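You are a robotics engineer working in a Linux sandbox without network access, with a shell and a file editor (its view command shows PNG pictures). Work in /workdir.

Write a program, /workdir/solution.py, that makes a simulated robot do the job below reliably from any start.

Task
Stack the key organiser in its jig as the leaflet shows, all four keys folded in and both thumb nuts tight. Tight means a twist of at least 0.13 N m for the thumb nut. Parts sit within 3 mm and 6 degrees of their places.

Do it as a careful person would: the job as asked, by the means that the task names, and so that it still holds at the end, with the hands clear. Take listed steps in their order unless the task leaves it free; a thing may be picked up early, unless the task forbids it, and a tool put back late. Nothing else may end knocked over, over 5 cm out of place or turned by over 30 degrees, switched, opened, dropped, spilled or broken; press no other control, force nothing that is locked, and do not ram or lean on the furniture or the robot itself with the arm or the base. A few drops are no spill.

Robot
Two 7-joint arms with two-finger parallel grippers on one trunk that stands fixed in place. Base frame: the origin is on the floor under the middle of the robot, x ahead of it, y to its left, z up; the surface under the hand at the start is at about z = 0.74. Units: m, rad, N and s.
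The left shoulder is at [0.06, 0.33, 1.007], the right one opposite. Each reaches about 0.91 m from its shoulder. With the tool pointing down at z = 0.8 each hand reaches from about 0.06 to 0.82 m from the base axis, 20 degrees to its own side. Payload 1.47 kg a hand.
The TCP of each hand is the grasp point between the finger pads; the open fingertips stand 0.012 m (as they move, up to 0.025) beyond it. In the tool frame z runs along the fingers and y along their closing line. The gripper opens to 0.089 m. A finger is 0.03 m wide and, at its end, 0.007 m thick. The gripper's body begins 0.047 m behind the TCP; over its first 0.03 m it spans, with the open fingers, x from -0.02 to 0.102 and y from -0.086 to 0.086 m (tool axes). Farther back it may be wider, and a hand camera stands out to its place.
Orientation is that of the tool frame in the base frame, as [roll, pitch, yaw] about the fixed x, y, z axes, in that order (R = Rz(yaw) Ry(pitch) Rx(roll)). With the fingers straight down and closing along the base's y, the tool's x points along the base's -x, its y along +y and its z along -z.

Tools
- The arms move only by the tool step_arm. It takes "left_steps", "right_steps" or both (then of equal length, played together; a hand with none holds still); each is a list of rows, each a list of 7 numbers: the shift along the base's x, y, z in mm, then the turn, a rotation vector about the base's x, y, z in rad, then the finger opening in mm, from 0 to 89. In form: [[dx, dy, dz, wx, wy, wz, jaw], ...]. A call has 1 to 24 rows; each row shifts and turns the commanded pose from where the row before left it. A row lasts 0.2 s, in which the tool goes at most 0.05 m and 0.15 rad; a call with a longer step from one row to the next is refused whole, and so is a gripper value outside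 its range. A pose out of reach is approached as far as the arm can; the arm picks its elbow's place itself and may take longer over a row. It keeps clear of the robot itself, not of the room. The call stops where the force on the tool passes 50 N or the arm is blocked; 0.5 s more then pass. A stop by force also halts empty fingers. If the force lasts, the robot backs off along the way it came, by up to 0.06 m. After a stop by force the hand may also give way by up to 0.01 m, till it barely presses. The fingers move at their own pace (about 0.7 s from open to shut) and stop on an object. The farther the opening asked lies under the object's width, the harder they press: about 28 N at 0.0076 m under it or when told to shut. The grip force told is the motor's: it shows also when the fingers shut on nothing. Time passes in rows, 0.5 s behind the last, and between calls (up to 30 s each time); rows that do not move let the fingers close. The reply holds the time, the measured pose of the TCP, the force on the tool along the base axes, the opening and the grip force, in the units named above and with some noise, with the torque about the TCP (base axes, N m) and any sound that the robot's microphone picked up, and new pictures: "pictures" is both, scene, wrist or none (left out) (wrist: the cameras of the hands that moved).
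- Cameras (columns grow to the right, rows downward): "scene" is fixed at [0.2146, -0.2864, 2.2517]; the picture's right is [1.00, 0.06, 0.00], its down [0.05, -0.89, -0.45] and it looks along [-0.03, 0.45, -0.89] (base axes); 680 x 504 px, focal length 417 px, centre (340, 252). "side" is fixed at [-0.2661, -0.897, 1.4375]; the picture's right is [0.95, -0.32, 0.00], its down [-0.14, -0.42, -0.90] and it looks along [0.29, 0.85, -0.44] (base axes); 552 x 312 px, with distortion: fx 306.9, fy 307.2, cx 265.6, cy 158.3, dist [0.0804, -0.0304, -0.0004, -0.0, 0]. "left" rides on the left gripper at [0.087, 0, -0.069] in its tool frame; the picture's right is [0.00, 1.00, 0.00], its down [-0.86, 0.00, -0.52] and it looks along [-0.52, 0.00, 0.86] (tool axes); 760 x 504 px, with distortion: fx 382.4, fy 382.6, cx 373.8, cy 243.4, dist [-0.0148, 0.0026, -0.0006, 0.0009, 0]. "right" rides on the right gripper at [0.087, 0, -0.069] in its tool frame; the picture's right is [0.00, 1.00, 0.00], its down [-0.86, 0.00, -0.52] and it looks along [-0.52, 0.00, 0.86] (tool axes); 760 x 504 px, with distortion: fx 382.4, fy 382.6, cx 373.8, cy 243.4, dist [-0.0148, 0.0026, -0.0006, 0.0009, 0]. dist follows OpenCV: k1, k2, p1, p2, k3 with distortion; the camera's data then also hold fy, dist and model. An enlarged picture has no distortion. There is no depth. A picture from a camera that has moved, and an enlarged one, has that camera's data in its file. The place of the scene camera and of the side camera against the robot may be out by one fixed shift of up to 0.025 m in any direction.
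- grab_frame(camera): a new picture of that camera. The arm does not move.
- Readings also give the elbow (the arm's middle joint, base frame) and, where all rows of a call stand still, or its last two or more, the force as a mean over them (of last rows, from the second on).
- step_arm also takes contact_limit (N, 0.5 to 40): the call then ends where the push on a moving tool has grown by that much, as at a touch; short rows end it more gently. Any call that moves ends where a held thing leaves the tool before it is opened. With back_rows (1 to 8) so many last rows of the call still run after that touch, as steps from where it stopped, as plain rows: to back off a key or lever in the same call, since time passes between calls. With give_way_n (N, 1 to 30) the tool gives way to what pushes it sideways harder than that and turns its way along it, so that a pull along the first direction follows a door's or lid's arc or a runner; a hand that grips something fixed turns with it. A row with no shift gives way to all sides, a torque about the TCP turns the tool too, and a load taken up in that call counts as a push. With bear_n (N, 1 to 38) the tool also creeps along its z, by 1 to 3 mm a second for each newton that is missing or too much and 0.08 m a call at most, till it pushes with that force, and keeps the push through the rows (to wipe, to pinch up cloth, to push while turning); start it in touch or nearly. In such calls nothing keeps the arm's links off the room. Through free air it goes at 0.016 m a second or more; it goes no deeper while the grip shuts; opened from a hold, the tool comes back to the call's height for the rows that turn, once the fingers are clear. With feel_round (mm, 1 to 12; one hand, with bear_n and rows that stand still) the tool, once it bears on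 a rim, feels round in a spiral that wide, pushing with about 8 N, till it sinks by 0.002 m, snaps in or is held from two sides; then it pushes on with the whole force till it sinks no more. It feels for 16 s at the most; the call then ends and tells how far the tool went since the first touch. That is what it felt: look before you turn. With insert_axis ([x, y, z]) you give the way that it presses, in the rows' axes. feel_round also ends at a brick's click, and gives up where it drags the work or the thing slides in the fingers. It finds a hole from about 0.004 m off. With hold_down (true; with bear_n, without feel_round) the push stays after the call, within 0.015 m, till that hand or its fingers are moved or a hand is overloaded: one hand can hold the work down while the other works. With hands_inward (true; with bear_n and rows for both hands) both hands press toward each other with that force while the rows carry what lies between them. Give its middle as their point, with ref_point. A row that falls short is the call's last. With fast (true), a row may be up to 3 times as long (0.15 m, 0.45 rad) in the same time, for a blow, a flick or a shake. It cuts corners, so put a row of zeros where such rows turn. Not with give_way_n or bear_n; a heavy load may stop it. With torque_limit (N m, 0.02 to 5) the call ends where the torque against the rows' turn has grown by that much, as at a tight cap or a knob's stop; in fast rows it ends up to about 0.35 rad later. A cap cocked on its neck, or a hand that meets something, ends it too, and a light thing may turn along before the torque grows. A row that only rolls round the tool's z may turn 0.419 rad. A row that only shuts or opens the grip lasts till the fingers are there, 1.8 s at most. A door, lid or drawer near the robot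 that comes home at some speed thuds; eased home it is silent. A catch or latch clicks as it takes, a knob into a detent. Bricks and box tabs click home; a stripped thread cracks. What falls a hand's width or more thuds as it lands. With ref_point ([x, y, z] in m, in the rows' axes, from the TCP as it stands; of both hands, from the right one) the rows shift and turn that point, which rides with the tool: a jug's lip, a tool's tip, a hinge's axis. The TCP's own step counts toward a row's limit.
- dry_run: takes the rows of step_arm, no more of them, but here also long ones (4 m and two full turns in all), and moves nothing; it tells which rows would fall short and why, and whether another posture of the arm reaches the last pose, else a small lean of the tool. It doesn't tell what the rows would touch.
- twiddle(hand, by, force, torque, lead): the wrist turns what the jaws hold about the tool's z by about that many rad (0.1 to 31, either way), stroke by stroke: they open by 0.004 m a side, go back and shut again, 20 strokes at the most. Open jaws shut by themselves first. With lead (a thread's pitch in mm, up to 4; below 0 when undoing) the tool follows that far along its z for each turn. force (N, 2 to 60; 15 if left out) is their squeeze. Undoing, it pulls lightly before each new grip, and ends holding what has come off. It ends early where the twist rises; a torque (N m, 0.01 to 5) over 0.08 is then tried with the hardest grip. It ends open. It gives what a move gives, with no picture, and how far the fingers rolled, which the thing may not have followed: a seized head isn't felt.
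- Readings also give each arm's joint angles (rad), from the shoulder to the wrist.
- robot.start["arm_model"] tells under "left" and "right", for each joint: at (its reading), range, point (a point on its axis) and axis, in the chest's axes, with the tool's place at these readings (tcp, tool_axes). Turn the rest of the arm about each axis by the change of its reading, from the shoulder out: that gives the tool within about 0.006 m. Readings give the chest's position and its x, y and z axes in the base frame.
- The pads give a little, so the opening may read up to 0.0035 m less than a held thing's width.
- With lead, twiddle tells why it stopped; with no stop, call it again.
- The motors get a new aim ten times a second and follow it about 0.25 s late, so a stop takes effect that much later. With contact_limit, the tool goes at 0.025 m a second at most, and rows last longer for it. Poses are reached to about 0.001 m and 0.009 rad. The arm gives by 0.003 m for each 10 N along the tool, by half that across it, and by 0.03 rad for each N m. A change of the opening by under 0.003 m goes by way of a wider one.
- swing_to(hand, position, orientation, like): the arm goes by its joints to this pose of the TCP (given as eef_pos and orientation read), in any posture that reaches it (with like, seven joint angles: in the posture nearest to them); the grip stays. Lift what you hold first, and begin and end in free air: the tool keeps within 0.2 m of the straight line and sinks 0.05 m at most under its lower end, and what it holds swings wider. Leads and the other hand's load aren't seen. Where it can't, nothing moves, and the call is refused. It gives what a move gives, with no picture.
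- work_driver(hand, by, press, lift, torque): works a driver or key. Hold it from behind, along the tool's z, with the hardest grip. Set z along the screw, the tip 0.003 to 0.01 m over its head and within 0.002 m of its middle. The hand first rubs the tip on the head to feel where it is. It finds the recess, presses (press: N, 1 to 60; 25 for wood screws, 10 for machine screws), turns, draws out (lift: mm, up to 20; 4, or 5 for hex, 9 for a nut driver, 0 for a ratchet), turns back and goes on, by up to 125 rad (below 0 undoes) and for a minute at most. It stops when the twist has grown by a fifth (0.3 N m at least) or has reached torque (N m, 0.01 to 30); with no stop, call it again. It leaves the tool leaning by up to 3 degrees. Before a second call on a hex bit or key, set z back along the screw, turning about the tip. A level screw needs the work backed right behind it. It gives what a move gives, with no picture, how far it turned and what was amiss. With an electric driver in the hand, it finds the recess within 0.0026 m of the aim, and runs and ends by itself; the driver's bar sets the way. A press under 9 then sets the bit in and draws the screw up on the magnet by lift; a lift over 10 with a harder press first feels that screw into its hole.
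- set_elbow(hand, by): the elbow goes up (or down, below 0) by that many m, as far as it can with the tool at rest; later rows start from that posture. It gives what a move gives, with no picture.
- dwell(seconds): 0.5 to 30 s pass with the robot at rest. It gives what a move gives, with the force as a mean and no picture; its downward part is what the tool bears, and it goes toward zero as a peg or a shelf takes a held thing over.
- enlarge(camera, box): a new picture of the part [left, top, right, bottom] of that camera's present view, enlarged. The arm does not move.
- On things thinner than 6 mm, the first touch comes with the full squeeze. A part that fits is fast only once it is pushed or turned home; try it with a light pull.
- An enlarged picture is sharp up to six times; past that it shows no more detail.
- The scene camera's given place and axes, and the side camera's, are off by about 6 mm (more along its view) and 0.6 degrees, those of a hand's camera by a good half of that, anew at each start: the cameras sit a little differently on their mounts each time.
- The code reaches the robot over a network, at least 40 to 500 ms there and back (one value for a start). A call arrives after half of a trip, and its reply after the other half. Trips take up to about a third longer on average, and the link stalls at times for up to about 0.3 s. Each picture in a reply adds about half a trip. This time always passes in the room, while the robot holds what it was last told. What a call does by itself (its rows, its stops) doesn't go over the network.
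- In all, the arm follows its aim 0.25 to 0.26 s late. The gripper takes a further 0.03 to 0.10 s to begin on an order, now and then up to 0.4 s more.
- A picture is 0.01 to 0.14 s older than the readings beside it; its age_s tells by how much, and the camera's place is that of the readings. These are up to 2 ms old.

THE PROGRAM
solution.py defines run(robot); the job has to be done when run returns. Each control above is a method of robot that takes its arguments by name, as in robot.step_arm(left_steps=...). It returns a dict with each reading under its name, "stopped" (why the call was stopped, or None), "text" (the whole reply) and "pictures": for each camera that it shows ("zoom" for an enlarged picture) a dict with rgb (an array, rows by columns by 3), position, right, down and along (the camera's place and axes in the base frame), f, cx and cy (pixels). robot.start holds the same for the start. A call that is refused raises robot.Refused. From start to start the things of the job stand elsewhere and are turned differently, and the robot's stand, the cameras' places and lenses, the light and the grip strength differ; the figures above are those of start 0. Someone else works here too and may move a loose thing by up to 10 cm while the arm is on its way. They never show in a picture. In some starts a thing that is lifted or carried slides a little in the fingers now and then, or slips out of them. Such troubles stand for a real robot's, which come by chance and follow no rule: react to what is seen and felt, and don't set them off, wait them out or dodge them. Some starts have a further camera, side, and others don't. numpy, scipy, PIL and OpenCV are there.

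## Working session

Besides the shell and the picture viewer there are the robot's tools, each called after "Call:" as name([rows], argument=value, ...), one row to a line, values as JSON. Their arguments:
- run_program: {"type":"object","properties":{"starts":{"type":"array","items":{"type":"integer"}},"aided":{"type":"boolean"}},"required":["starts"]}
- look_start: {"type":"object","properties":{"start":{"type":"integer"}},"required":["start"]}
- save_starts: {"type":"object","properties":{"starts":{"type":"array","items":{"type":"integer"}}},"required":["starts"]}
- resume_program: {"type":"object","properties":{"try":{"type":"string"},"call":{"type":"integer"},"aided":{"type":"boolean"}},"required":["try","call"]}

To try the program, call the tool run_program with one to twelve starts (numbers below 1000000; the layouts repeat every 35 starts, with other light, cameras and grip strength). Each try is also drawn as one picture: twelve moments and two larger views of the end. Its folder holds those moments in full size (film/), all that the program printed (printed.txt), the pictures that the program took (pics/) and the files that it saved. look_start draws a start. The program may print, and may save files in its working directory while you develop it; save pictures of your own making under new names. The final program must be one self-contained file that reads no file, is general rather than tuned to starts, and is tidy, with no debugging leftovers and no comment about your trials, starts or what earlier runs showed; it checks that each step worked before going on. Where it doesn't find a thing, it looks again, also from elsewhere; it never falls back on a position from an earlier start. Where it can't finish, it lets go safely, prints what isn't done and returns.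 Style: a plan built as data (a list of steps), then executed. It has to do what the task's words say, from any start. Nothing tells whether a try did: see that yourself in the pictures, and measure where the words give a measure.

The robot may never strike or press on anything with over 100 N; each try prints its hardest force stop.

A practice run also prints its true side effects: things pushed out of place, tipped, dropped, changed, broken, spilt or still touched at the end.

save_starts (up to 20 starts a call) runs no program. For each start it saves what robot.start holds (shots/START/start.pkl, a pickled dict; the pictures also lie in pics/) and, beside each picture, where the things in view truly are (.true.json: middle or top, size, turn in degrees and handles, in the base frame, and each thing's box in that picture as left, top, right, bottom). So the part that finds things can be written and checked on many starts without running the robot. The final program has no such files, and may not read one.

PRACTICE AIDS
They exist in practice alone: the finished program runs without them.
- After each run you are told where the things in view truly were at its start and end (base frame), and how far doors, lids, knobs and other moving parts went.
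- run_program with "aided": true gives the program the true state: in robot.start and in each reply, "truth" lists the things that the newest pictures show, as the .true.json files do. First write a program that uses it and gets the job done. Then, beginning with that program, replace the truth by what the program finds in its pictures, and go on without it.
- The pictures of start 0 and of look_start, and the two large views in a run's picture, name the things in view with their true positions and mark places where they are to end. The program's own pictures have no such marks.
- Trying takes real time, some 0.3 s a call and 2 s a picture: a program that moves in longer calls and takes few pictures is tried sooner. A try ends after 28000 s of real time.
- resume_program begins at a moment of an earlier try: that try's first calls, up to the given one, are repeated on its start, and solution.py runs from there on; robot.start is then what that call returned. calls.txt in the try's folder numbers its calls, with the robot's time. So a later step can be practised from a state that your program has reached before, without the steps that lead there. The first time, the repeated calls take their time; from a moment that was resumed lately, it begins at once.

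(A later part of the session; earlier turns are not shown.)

Call:
run_program(starts=[306,286,293,276,288,292,296,307,280,283,298,303], aided=false)

```text
start 306: the program ran to its end; ended at 1144 s after 391 calls; force stops 0; side effects: none; picture: runs/037_start306/film.png
truly, at the start (base frame, m): red key middle [0.643, 0.195, 0.758], turned -93.0 degrees; blue key middle [0.734, 0.19, 0.758], turned -93.0 degrees; yellow key middle [0.597, 0.198, 0.758], turned -93.0 degrees; green key middle [0.688, 0.193, 0.758], turned -93.0 degrees; white spacer middle [0.677, -0.163, 0.757], turned -91.0 degrees; white spacer middle [0.676, -0.223, 0.757], turned -91.0 degrees; orange top bar middle [0.732, -0.194, 0.758], turned -91.0 degrees; thumb nut middle [0.88, -0.191, 0.745], turned -18.0 degrees; thumb nut middle [0.597, -0.189, 0.753], turned 165.0 degrees; camera middle [0.655, -0.405, 0.781], turned -90.0 degrees; ribbed beech board middle [0.666, -0.193, 0.748], turned -91.0 degrees
truly, at the end (base frame, m): red key middle [0.731, 0.044, 0.761], turned -89.0 degrees; blue key middle [0.73, -0.014, 0.761], turned 89.0 degrees; yellow key middle [0.73, 0.044, 0.769], turned -92.0 degrees; green key middle [0.73, -0.015, 0.769], turned 89.0 degrees; white spacer middle [0.73, 0.06, 0.765], turned -146.0 degrees; white spacer middle [0.73, -0.03, 0.765], turned -135.0 degrees; orange top bar middle [0.73, 0.015, 0.773], turned -90.0 degrees; thumb nut middle [0.73, -0.03, 0.78], turned 19.0 degrees; thumb nut middle [0.73, 0.06, 0.78], turned 159.0 degrees; camera middle [0.655, -0.405, 0.781], turned -90.0 degrees; recorder middle [0.675, -0.715, 0.767], turned -90.0 degrees; blue plug middle [0.77, -0.502, 0.746], turned 0.0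 degrees; white plug middle [0.805, -0.477, 0.746], turned 0.0 degrees
While trying to run a nut down the right post: the thumb nut is not where it was seen.
The key organiser is stacked and both nuts are tight.

start 286: the program ran to its end; ended at 1063 s after 410 calls; force stops 0; side effects: none; picture: runs/037_start286/film.png
truly, at the start (base frame, m): red key middle [0.652, 0.311, 0.758], turned -112.0 degrees; blue key middle [0.737, 0.277, 0.758], turned -112.0 degrees; yellow key middle [0.609, 0.328, 0.758], turned -112.0 degrees; green key middle [0.695, 0.294, 0.758], turned -112.0 degrees; white spacer middle [0.697, -0.054, 0.757], turned -83.0 degrees; white spacer middle [0.705, -0.114, 0.757], turned -83.0 degrees; orange top bar middle [0.757, -0.077, 0.758], turned -83.0 degrees; thumb nut middle [0.614, 0.058, 0.745], turned 1.0 degrees; thumb nut middle [0.6, -0.021, 0.748], turned -177.0 degrees; ribbed beech board middle [0.673, 0.302, 0.748], turned -112.0 degrees; bottom bar middle [0.73, 0.115, 0.768], turned -90.0 degrees; ribbed beech board middle [0.691, -0.085, 0.748], turned -83.0 degrees; camera middle [0.655, -0.305, 0.781], turned -90.0 degrees
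truly, at the end (base frame, m): red key middle [0.729, 0.145, 0.761], turned -93.0 degrees; blue key middle [0.73, 0.086, 0.761], turned 91.0 degrees; yellow key middle [0.73, 0.144, 0.769], turned -89.0 degrees; green key middle [0.73, 0.086, 0.769], turned 89.0 degrees; white spacer middle [0.729, 0.16, 0.765], turned -71.0 degrees; white spacer middle [0.73, 0.07, 0.765], turned -120.0 degrees; orange top bar middle [0.729, 0.115, 0.773], turned -90.0 degrees; thumb nut middle [0.73, 0.16, 0.78], turned -23.0 degrees; thumb nut middle [0.73, 0.07, 0.78], turned -123.0 degrees; camera middle [0.655, -0.305, 0.781], turned -90.0 degrees; ribbed beech board middle [0.673, 0.302, 0.748], turned -112.0 degrees; blue plug middle [0.77, -0.402, 0.746], turned 0.0 degrees
The key organiser is stacked and both nuts are tight.

start 293: the program ran to its end; ended at 1239 s after 419 calls; force stops 0; side effects: none; picture: runs/037_start293/film.png
truly, at the start (base frame, m): red key middle [0.636, 0.239, 0.758], turned -101.0 degrees; blue key middle [0.726, 0.222, 0.758], turned -101.0 degrees; yellow key middle [0.591, 0.248, 0.758], turned -101.0 degrees; green key middle [0.681, 0.23, 0.758], turned -101.0 degrees; white spacer middle [0.68, -0.11, 0.757], turned -90.0 degrees; white spacer middle [0.68, -0.17, 0.757], turned -90.0 degrees; orange top bar middle [0.736, -0.14, 0.758], turned -90.0 degrees; thumb nut middle [0.798, -0.204, 0.745], turned 6.0 degrees; thumb nut middle [0.518, -0.007, 0.745], turned 176.0 degrees; ribbed beech board middle [0.659, 0.235, 0.748], turned -101.0 degrees; camera middle [0.605, -0.355, 0.781], turned -90.0 degrees; ribbed beech board middle [0.67, -0.14, 0.748], turned -90.0 degrees; bottom bar middle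 [0.68, 0.065, 0.768], turned -90.0 degrees; microphone middle [0.77, -0.285, 0.82], turned -90.0 degrees
truly, at the end (base frame, m): red key middle [0.68, 0.094, 0.761], turned -89.0 degrees; blue key middle [0.68, 0.035, 0.761], turned 91.0 degrees; yellow key middle [0.68, 0.094, 0.769], turned -91.0 degrees; green key middle [0.68, 0.035, 0.769], turned 90.0 degrees; white spacer middle [0.68, 0.109, 0.765], turned -125.0 degrees; white spacer middle [0.68, 0.019, 0.765], turned 6.0 degrees; orange top bar middle [0.68, 0.064, 0.773], turned -90.0 degrees; thumb nut middle [0.68, 0.02, 0.78], turned 159.0 degrees; thumb nut middle [0.68, 0.11, 0.78], turned 168.0 degrees; recorder middle [0.625, -0.665, 0.767], turned -90.0 degrees; camera middle [0.605, -0.355, 0.781], turned -90.0 degrees; blue plug middle [0.72, -0.452, 0.746], turned 0.0 degrees; white plug middle [0.755, -0.427, 0.746], turned 0.0 degrees; yellow plug middle [0.79, -0.407, 0.746], turned 0.0 degrees
While trying to run a nut down the right post: the grip shut on nothing.
The key organiser is stacked and both nuts are tight.

start 276: the program ran to its end; ended at 861 s after 297 calls; force stops 0; side effects: none; picture: runs/037_start276/film.png
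truly, at the start (base frame, m): red key middle [0.332, 0.519, 0.758], turned -47.0 degrees; blue key middle [0.399, 0.582, 0.758], turned -47.0 degrees; yellow key middle [0.298, 0.488, 0.758], turned -47.0 degrees; green key middle [0.365, 0.551, 0.758], turned -47.0 degrees; white spacer middle [0.591, 0.284, 0.757], turned -45.0 degrees; white spacer middle [0.633, 0.242, 0.757], turned -45.0 degrees; orange top bar middle [0.652, 0.303, 0.758], turned -45.0 degrees; thumb nut middle [0.695, 0.403, 0.745], turned -133.0 degrees; thumb nut middle [0.536, 0.484, 0.745], turned 34.0 degrees; ribbed beech board middle [0.349, 0.535, 0.748], turned -47.0 degrees; bottom bar middle [0.506, 0.456, 0.768], turned -45.0 degrees; camera middle [0.75, 0.106, 0.781], turned -45.0 degrees; leaflet middle [0.71, 0.59, 0.873], turned -46.0 degrees; ribbed beech board middle [0.605, 0.256, 0.748], turned -45.0 degrees
truly, at the end (base frame, m): red key middle [0.485, 0.476, 0.761], turned -44.0 degrees; blue key middle [0.527, 0.435, 0.761], turned 136.0 degrees; yellow key middle [0.485, 0.476, 0.769], turned -45.0 degrees; green key middle [0.527, 0.435, 0.769], turned 134.0 degrees; orange top bar middle [0.506, 0.455, 0.773], turned -45.0 degrees; thumb nut middle [0.474, 0.487, 0.78], turned -148.0 degrees; thumb nut middle [0.538, 0.424, 0.78], turned -4.0 degrees; bottom bar middle [0.506, 0.456, 0.768], turned -45.0 degrees; leaflet middle [0.71, 0.59, 0.873], turned -46.0 degrees; ribbed beech board middle [0.349, 0.535, 0.748], turned -47.0 degrees; ribbed beech board middle [0.605, 0.256, 0.748], turned -45.0 degrees
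The key organiser is stacked and both nuts are tight.

start 288: the program ran to its end; ended at 1047 s after 360 calls; force stops 0; side effects: none; picture: runs/037_start288/film.png
truly, at the start (base frame, m): red key middle [0.638, 0.165, 0.758], turned -82.0 degrees; blue key middle [0.729, 0.177, 0.758], turned -82.0 degrees; yellow key middle [0.593, 0.159, 0.758], turned -82.0 degrees; green key middle [0.684, 0.171, 0.758], turned -82.0 degrees; white spacer middle [0.672, -0.158, 0.757], turned -85.0 degrees; white spacer middle [0.677, -0.217, 0.757], turned -85.0 degrees; orange top bar middle [0.73, -0.183, 0.758], turned -85.0 degrees; thumb nut middle [0.797, -0.087, 0.745], turned -87.0 degrees; thumb nut middle [0.575, -0.152, 0.753], turned 1.0 degrees; ribbed beech board middle [0.661, 0.168, 0.748], turned -82.0 degrees; ribbed beech board middle [0.665, -0.188, 0.748], turned -85.0 degrees; bottom bar middle [0.73, 0.015, 0.768], turned -90.0 degrees; camera middle [0.655, -0.405, 0.781], turned -90.0 degrees
truly, at the end (base frame, m): red key middle [0.73, 0.044, 0.761], turned -90.0 degrees; blue key middle [0.73, -0.015, 0.761], turned 89.0 degrees; yellow key middle [0.73, 0.044, 0.769], turned -91.0 degrees; green key middle [0.73, -0.015, 0.769], turned 90.0 degrees; orange top bar middle [0.73, 0.015, 0.773], turned -90.0 degrees; thumb nut middle [0.73, -0.03, 0.78], turned -107.0 degrees; thumb nut middle [0.73, 0.06, 0.78], turned -14.0 degrees; camera middle [0.655, -0.405, 0.781], turned -90.0 degrees
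The key organiser is stacked and both nuts are tight.

start 292: the program ran to its end; ended at 1931 s after 698 calls; force stops 0; side effects: none; picture: runs/037_start292/film.png
truly, at the start (base frame, m): red key middle [0.661, 0.275, 0.758], turned -93.0 degrees; blue key middle [0.753, 0.271, 0.758], turned -93.0 degrees; yellow key middle [0.616, 0.277, 0.758], turned -93.0 degrees; green key middle [0.707, 0.273, 0.758], turned -93.0 degrees; white spacer middle [0.73, -0.06, 0.757], turned -90.0 degrees; white spacer middle [0.73, -0.12, 0.757], turned -90.0 degrees; orange top bar middle [0.786, -0.09, 0.758], turned -90.0 degrees; thumb nut middle [0.583, -0.072, 0.745], turned -16.0 degrees; thumb nut middle [0.608, 0.033, 0.745], turned 110.0 degrees; ribbed beech board middle [0.684, 0.274, 0.748], turned -93.0 degrees; camera middle [0.655, -0.305, 0.781], turned -90.0 degrees; ribbed beech board middle [0.72, -0.09, 0.748], turned -90.0 degrees; bottom bar middle [0.73, 0.115, 0.768], turned -90.0 degrees
truly, at the end (base frame, m): red key middle [0.729, 0.144, 0.761], turned -92.0 degrees; blue key middle [0.73, 0.086, 0.761], turned 91.0 degrees; yellow key middle [0.73, 0.144, 0.769], turned -89.0 degrees; green key middle [0.73, 0.086, 0.769], turned 91.0 degrees; orange top bar middle [0.73, 0.115, 0.773], turned -90.0 degrees; thumb nut middle [0.73, 0.07, 0.78], turned -25.0 degrees; thumb nut middle [0.73, 0.16, 0.78], turned 97.0 degrees; recorder middle [0.675, -0.615, 0.767], turned -90.0 degrees; camera middle [0.655, -0.305, 0.781], turned -90.0 degrees; blue plug middle [0.77, -0.402, 0.746], turned 0.0 degrees; ribbed beech board middle [0.684, 0.274, 0.748], turned -93.0 degrees
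While trying to put the top bar on both posts: stopped in row 10 (right hand): the held thing left the tool; the commanded pose is now the measured one.
While trying to put the top bar on both posts: the fingers met something over the top bar.
While trying to put the top bar on both posts: the fingers met something over the top bar.
While trying to put the top bar on both posts: the fingers met something over the top bar.
While trying to put the top bar on both posts: the fingers met something over the top bar.
While trying to put the top bar on both posts: the fingers met something over the top bar.
While trying to put the top bar on both posts: the fingers met something over the top bar.
While trying to put the top bar on both posts: stopped in row 9 (right hand): the held thing left the tool; the commanded pose is now the measured one.
The key organiser is stacked and both nuts are tight.

start 296: the program ran to its end; ended at 925 s after 312 calls; force stops 0; side effects: none; picture: runs/037_start296/film.png
truly, at the start (base frame, m): red key middle [0.681, 0.279, 0.758], turned -68.0 degrees; blue key middle [0.766, 0.314, 0.758], turned -68.0 degrees; yellow key middle [0.638, 0.262, 0.758], turned -68.0 degrees; green key middle [0.724, 0.297, 0.758], turned -68.0 degrees; white spacer middle [0.692, -0.036, 0.757], turned -103.0 degrees; white spacer middle [0.679, -0.095, 0.757], turned -103.0 degrees; orange top bar middle [0.74, -0.078, 0.758], turned -103.0 degrees; thumb nut middle [0.819, -0.053, 0.745], turned -129.0 degrees; thumb nut middle [0.66, 0.076, 0.745], turned 72.0 degrees; ribbed beech board middle [0.675, -0.063, 0.748], turned -103.0 degrees; camera middle [0.655, -0.305, 0.781], turned -90.0 degrees; bottom bar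 middle [0.73, 0.115, 0.768], turned -90.0 degrees
truly, at the end (base frame, m): red key middle [0.73, 0.144, 0.761], turned -91.0 degrees; blue key middle [0.73, 0.085, 0.761], turned 91.0 degrees; yellow key middle [0.73, 0.144, 0.769], turned -90.0 degrees; green key middle [0.73, 0.085, 0.769], turned 91.0 degrees; orange top bar middle [0.73, 0.115, 0.773], turned -90.0 degrees; thumb nut middle [0.73, 0.07, 0.78], turned -152.0 degrees; thumb nut middle [0.73, 0.16, 0.78], turned 49.0 degrees; camera middle [0.655, -0.305, 0.781], turned -90.0 degrees; ribbed beech board middle [0.702, 0.288, 0.748], turned -68.0 degrees
The key organiser is stacked and both nuts are tight.

start 307: the program ran to its end; ended at 997 s after 303 calls; force stops 0; side effects: none; picture: runs/037_start307/film.png
truly, at the start (base frame, m): red key middle [0.644, 0.263, 0.758], turned -80.0 degrees; blue key middle [0.735, 0.278, 0.758], turned -80.0 degrees; yellow key middle [0.599, 0.255, 0.758], turned -80.0 degrees; green key middle [0.689, 0.271, 0.758], turned -80.0 degrees; white spacer middle [0.664, -0.03, 0.757], turned -93.0 degrees; white spacer middle [0.661, -0.09, 0.757], turned -93.0 degrees; orange top bar middle [0.718, -0.063, 0.758], turned -93.0 degrees; thumb nut middle [0.793, -0.122, 0.745], turned 138.0 degrees; thumb nut middle [0.682, 0.119, 0.745], turned 125.0 degrees; ribbed beech board middle [0.652, -0.06, 0.748], turned -93.0 degrees; camera middle [0.655, -0.305, 0.781], turned -90.0 degrees
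truly, at the end (base frame, m): red key middle [0.73, 0.145, 0.761], turned -89.0 degrees; blue key middle [0.73, 0.086, 0.761], turned 91.0 degrees; yellow key middle [0.73, 0.145, 0.769], turned -90.0 degrees; green key middle [0.73, 0.086, 0.769], turned 90.0 degrees; orange top bar middle [0.73, 0.116, 0.773], turned -90.0 degrees; thumb nut middle [0.73, 0.07, 0.78], turned 155.0 degrees; thumb nut middle [0.73, 0.16, 0.78], turned 100.0 degrees; camera middle [0.655, -0.305, 0.781], turned -90.0 degrees; blue plug middle [0.77, -0.402, 0.746], turned 0.0 degrees; ribbed beech board middle [0.667, 0.266, 0.748], turned -80.0 degrees
The key organiser is stacked and both nuts are tight.

start 280: the program ran to its end; ended at 927 s after 330 calls; force stops 0; side effects: none; picture: runs/037_start280/film.png
truly, at the start (base frame, m): red key middle [0.579, 0.259, 0.758], turned -93.0 degrees; blue key middle [0.671, 0.255, 0.758], turned -93.0 degrees; yellow key middle [0.533, 0.261, 0.758], turned -93.0 degrees; green key middle [0.625, 0.257, 0.758], turned -93.0 degrees; white spacer middle [0.677, -0.113, 0.757], turned -93.0 degrees; white spacer middle [0.673, -0.173, 0.757], turned -93.0 degrees; orange top bar middle [0.731, -0.146, 0.758], turned -93.0 degrees; thumb nut middle [0.735, 0.059, 0.745], turned -5.0 degrees; thumb nut middle [0.605, 0.034, 0.745], turned -11.0 degrees; ribbed beech board middle [0.602, 0.258, 0.748], turned -93.0 degrees; recorder middle [0.625, -0.665, 0.767], turned -90.0 degrees; bottom bar middle [0.68, 0.065, 0.768], turned -90.0 degrees; camera middle [0.605, -0.355, 0.781], turned -90.0 degrees; blue plug middle [0.72, -0.452, 0.746], turned 0.0 degrees
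truly, at the end (base frame, m): red key middle [0.68, 0.094, 0.761], turned -90.0 degrees; blue key middle [0.68, 0.035, 0.761], turned 91.0 degrees; yellow key middle [0.68, 0.094, 0.769], turned -89.0 degrees; green key middle [0.679, 0.035, 0.769], turned 97.0 degrees; orange top bar middle [0.68, 0.064, 0.773], turned -90.0 degrees; thumb nut middle [0.68, 0.02, 0.78], turned -21.0 degrees; thumb nut middle [0.68, 0.11, 0.78], turned -24.0 degrees; recorder middle [0.625, -0.665, 0.767], turned -90.0 degrees; camera middle [0.605, -0.355, 0.781], turned -90.0 degrees; blue plug middle [0.72, -0.452, 0.746], turned 0.0 degrees; white plug middle [0.755, -0.427, 0.746], turned 0.0 degrees; ribbed beech board middle [0.602, 0.258, 0.748], turned -93.0 degrees; yellow plug middle [0.79, -0.407, 0.746], turned 0.0 degrees
The key organiser is stacked and both nuts are tight.

start 283: the program ran to its end; ended at 1012 s after 373 calls; force stops 0; side effects: none; picture: runs/037_start283/film.png
truly, at the start (base frame, m): red key middle [0.616, 0.284, 0.758], turned -93.0 degrees; blue key middle [0.708, 0.279, 0.758], turned -93.0 degrees; yellow key middle [0.57, 0.286, 0.758], turned -93.0 degrees; green key middle [0.662, 0.282, 0.758], turned -93.0 degrees; white spacer middle [0.682, -0.069, 0.757], turned -91.0 degrees; white spacer middle [0.681, -0.128, 0.757], turned -91.0 degrees; orange top bar middle [0.738, -0.099, 0.758], turned -91.0 degrees; thumb nut middle [0.527, -0.195, 0.745], turned 18.0 degrees; thumb nut middle [0.62, 0.006, 0.745], turned 99.0 degrees; ribbed beech board middle [0.639, 0.283, 0.748], turned -93.0 degrees; bottom bar middle [0.68, 0.115, 0.768], turned -90.0 degrees; recorder middle [0.625, -0.615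, 0.767], turned -90.0 degrees
truly, at the end (base frame, m): red key middle [0.68, 0.144, 0.761], turned -89.0 degrees; blue key middle [0.679, 0.086, 0.761], turned 92.0 degrees; yellow key middle [0.679, 0.144, 0.769], turned -91.0 degrees; green key middle [0.679, 0.085, 0.769], turned 93.0 degrees; orange top bar middle [0.68, 0.115, 0.773], turned -90.0 degrees; thumb nut middle [0.68, 0.07, 0.78], turned 16.0 degrees; thumb nut middle [0.68, 0.16, 0.78], turned 69.0 degrees; recorder middle [0.625, -0.615, 0.767], turned -90.0 degrees; camera middle [0.605, -0.305, 0.781], turned -90.0 degrees; ribbed beech board middle [0.639, 0.283, 0.748], turned -93.0 degrees
While trying to run a nut down the left post: the thumb nut is not where it was seen.
The key organiser is stacked and both nuts are tight.

start 298: the program ran to its end; ended at 1026 s after 368 calls; force stops 0; side effects: none; picture: runs/037_start298/film.png
truly, at the start (base frame, m): red key middle [0.655, 0.193, 0.758], turned -97.0 degrees; blue key middle [0.747, 0.182, 0.758], turned -97.0 degrees; yellow key middle [0.61, 0.199, 0.758], turned -97.0 degrees; green key middle [0.701, 0.188, 0.758], turned -97.0 degrees; white spacer middle [0.642, -0.136, 0.757], turned -72.0 degrees; white spacer middle [0.66, -0.193, 0.757], turned -72.0 degrees; orange top bar middle [0.704, -0.147, 0.758], turned -72.0 degrees; thumb nut middle [0.615, 0.068, 0.745], turned 119.0 degrees; thumb nut middle [0.607, 0.001, 0.745], turned 180.0 degrees; ribbed beech board middle [0.642, -0.168, 0.748], turned -72.0 degrees; camera middle [0.605, -0.405, 0.781], turned -90.0 degrees; ribbed beech board middle [0.678, 0.19, 0.748], turned -97.0 degrees; bottom bar middle [0.68, 0.015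, 0.768], turned -90.0 degrees
truly, at the end (base frame, m): red key middle [0.681, 0.044, 0.761], turned -87.0 degrees; blue key middle [0.68, -0.014, 0.761], turned 91.0 degrees; yellow key middle [0.68, 0.044, 0.769], turned -90.0 degrees; green key middle [0.68, -0.014, 0.769], turned 89.0 degrees; white spacer middle [0.68, 0.06, 0.765], turned -104.0 degrees; white spacer middle [0.68, -0.03, 0.765], turned -56.0 degrees; orange top bar middle [0.68, 0.015, 0.773], turned -90.0 degrees; thumb nut middle [0.68, -0.03, 0.78], turned 98.0 degrees; thumb nut middle [0.68, 0.06, 0.78], turned 160.0 degrees; camera middle [0.605, -0.405, 0.781], turned -90.0 degrees; recorder middle [0.625, -0.715, 0.767], turned -90.0 degrees; blue plug middle [0.72, -0.502, 0.746], turned 0.0 degrees; white plug middle [0.755, -0.477, 0.746], turned 0.0 degrees; microphone middle [0.77, -0.335, 0.82], turned -90.0 degrees
The key organiser is stacked and both nuts are tight.

start 303: the program ran to its end; ended at 1036 s after 364 calls; force stops 0; side effects: none; picture: runs/037_start303/film.png
truly, at the start (base frame, m): red key middle [0.651, 0.13, 0.758], turned -91.0 degrees; blue key middle [0.743, 0.129, 0.758], turned -91.0 degrees; yellow key middle [0.605, 0.13, 0.758], turned -91.0 degrees; green key middle [0.697, 0.129, 0.758], turned -91.0 degrees; white spacer middle [0.639, -0.18, 0.757], turned -72.0 degrees; white spacer middle [0.658, -0.237, 0.757], turned -72.0 degrees; orange top bar middle [0.701, -0.191, 0.758], turned -72.0 degrees; thumb nut middle [0.573, 0.022, 0.745], turned -125.0 degrees; thumb nut middle [0.717, -0.064, 0.745], turned -1.0 degrees; ribbed beech board middle [0.674, 0.129, 0.748], turned -91.0 degrees; ribbed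 beech board middle [0.639, -0.212, 0.748], turned -72.0 degrees; bottom bar middle [0.68, -0.035, 0.768], turned -90.0 degrees; camera middle [0.605, -0.455, 0.781], turned -90.0 degrees
truly, at the end (base frame, m): red key middle [0.68, -0.006, 0.761], turned -90.0 degrees; blue key middle [0.68, -0.064, 0.761], turned 91.0 degrees; yellow key middle [0.679, -0.005, 0.769], turned -89.0 degrees; green key middle [0.68, -0.064, 0.769], turned 91.0 degrees; white spacer middle [0.68, 0.011, 0.765], turned -56.0 degrees; white spacer middle [0.68, -0.079, 0.765], turned -54.0 degrees; orange top bar middle [0.68, -0.034, 0.773], turned -89.0 degrees; thumb nut middle [0.68, 0.01, 0.78], turned -151.0 degrees; thumb nut middle [0.68, -0.08, 0.78], turned -41.0 degrees; camera middle [0.605, -0.455, 0.781], turned -90.0 degrees; recorder middle [0.625, -0.765, 0.767], turned -90.0 degrees; microphone middle [0.77, -0.385, 0.82], turned -90.0 degrees
While trying to run a nut down the left post: the thumb nut is not where it was seen.
While trying to run a nut down the right post: the thumb nut is not in the fingers.
The key organiser is stacked and both nuts are tight.
```

View /workdir/runs/037_start280/film.png

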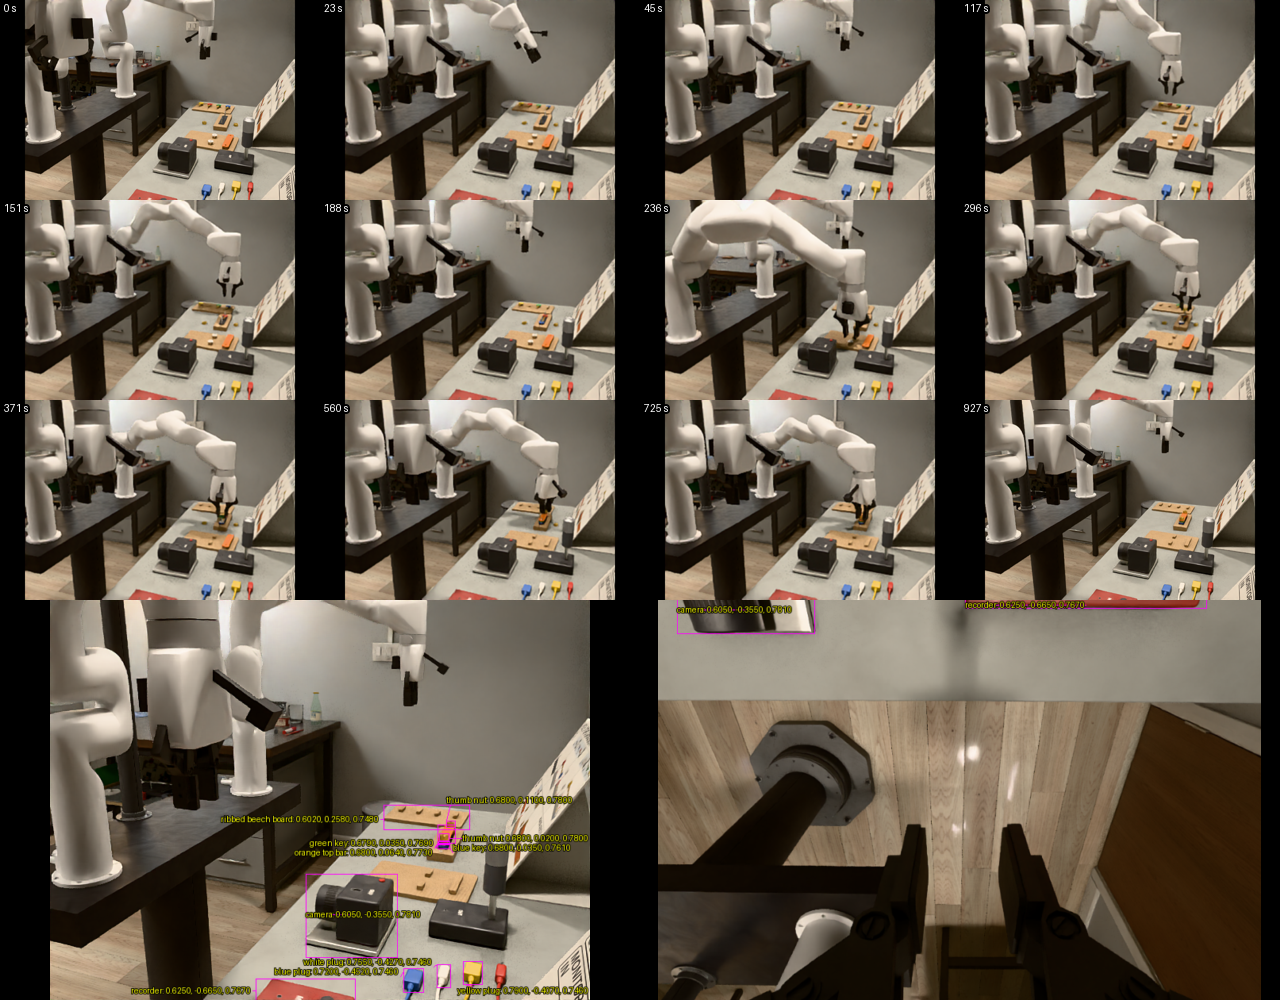

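View /workdir/runs/037_start292/film.png

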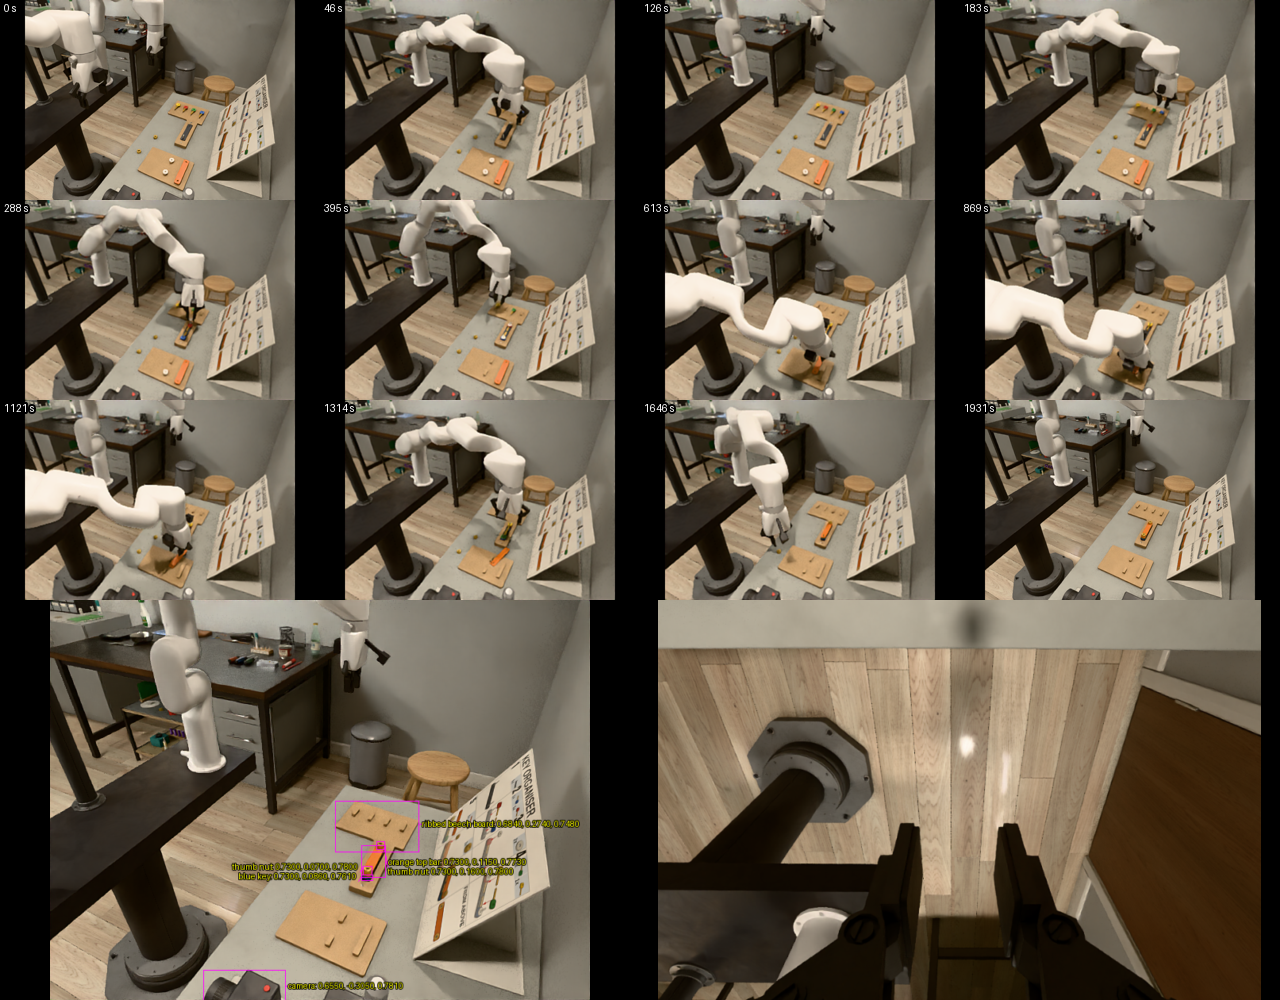

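```bash
cd /workdir; cmp solution.py dev/solution_037.py && echo same; for d in runs/037_*; do echo $d $(grep -c twiddle $d/calls.txt) $(tail -1 $d/printed.txt); done; grep -n "twiddle" runs/037_start280/calls.txt | cut -c1-220; tail -3 runs/037_start280/calls.txt | cut -c1-200; ls runs/037_start280/pics | tail -30; grep -n "#" solution.py | grep -i -E "start [0-9]|run [0-9]|trial|debug|todo" | head
```

```text
same
runs/037_start276 12 The key organiser is stacked and both nuts are tight.
runs/037_start280 12 The key organiser is stacked and both nuts are tight.
runs/037_start283 12 The key organiser is stacked and both nuts are tight.
runs/037_start286 12 The key organiser is stacked and both nuts are tight.
runs/037_start288 12 The key organiser is stacked and both nuts are tight.
runs/037_start292 12 The key organiser is stacked and both nuts are tight.
runs/037_start293 13 The key organiser is stacked and both nuts are tight.
runs/037_start296 12 The key organiser is stacked and both nuts are tight.
runs/037_start298 12 The key organiser is stacked and both nuts are tight.
runs/037_start303 12 The key organiser is stacked and both nuts are tight.
runs/037_start306 12 The key organiser is stacked and both nuts are tight.
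runs/037_start307 12 The key organiser is stacked and both nuts are tight.
240:240 520.6 s twiddle
245:245 559.9 s twiddle
248:248 589.5 s twiddle
255:255 630.7 s twiddle
259:259 658.8 s twiddle
285:285 725.0 s twiddle
293:293 766.5 s twiddle
299:299 799.7 s twiddle
305:305 840.8 s twiddle
308:308 868.4 s twiddle
314:314 888.5 s twiddle
325:325 917.1 s twiddle
328 920.8 s step_arm
329 926.0 s step_arm
330 927.3 s step_arm
236_right.json
236_right.png
245_right.json
245_right.png
254_right.json
254_right.png
258_left.json
258_left.png
260_left.json
260_left.png
267_left.json
267_left.png
272_left.json
272_left.png
304_left.json
304_left.png
308_left.json
308_left.png
310_left.json
310_left.png
318_left.json
318_left.png
323_left.json
323_left.png
357_left.json
357_left.png
365_left.json
365_left.png
375_left.json
375_left.png
```

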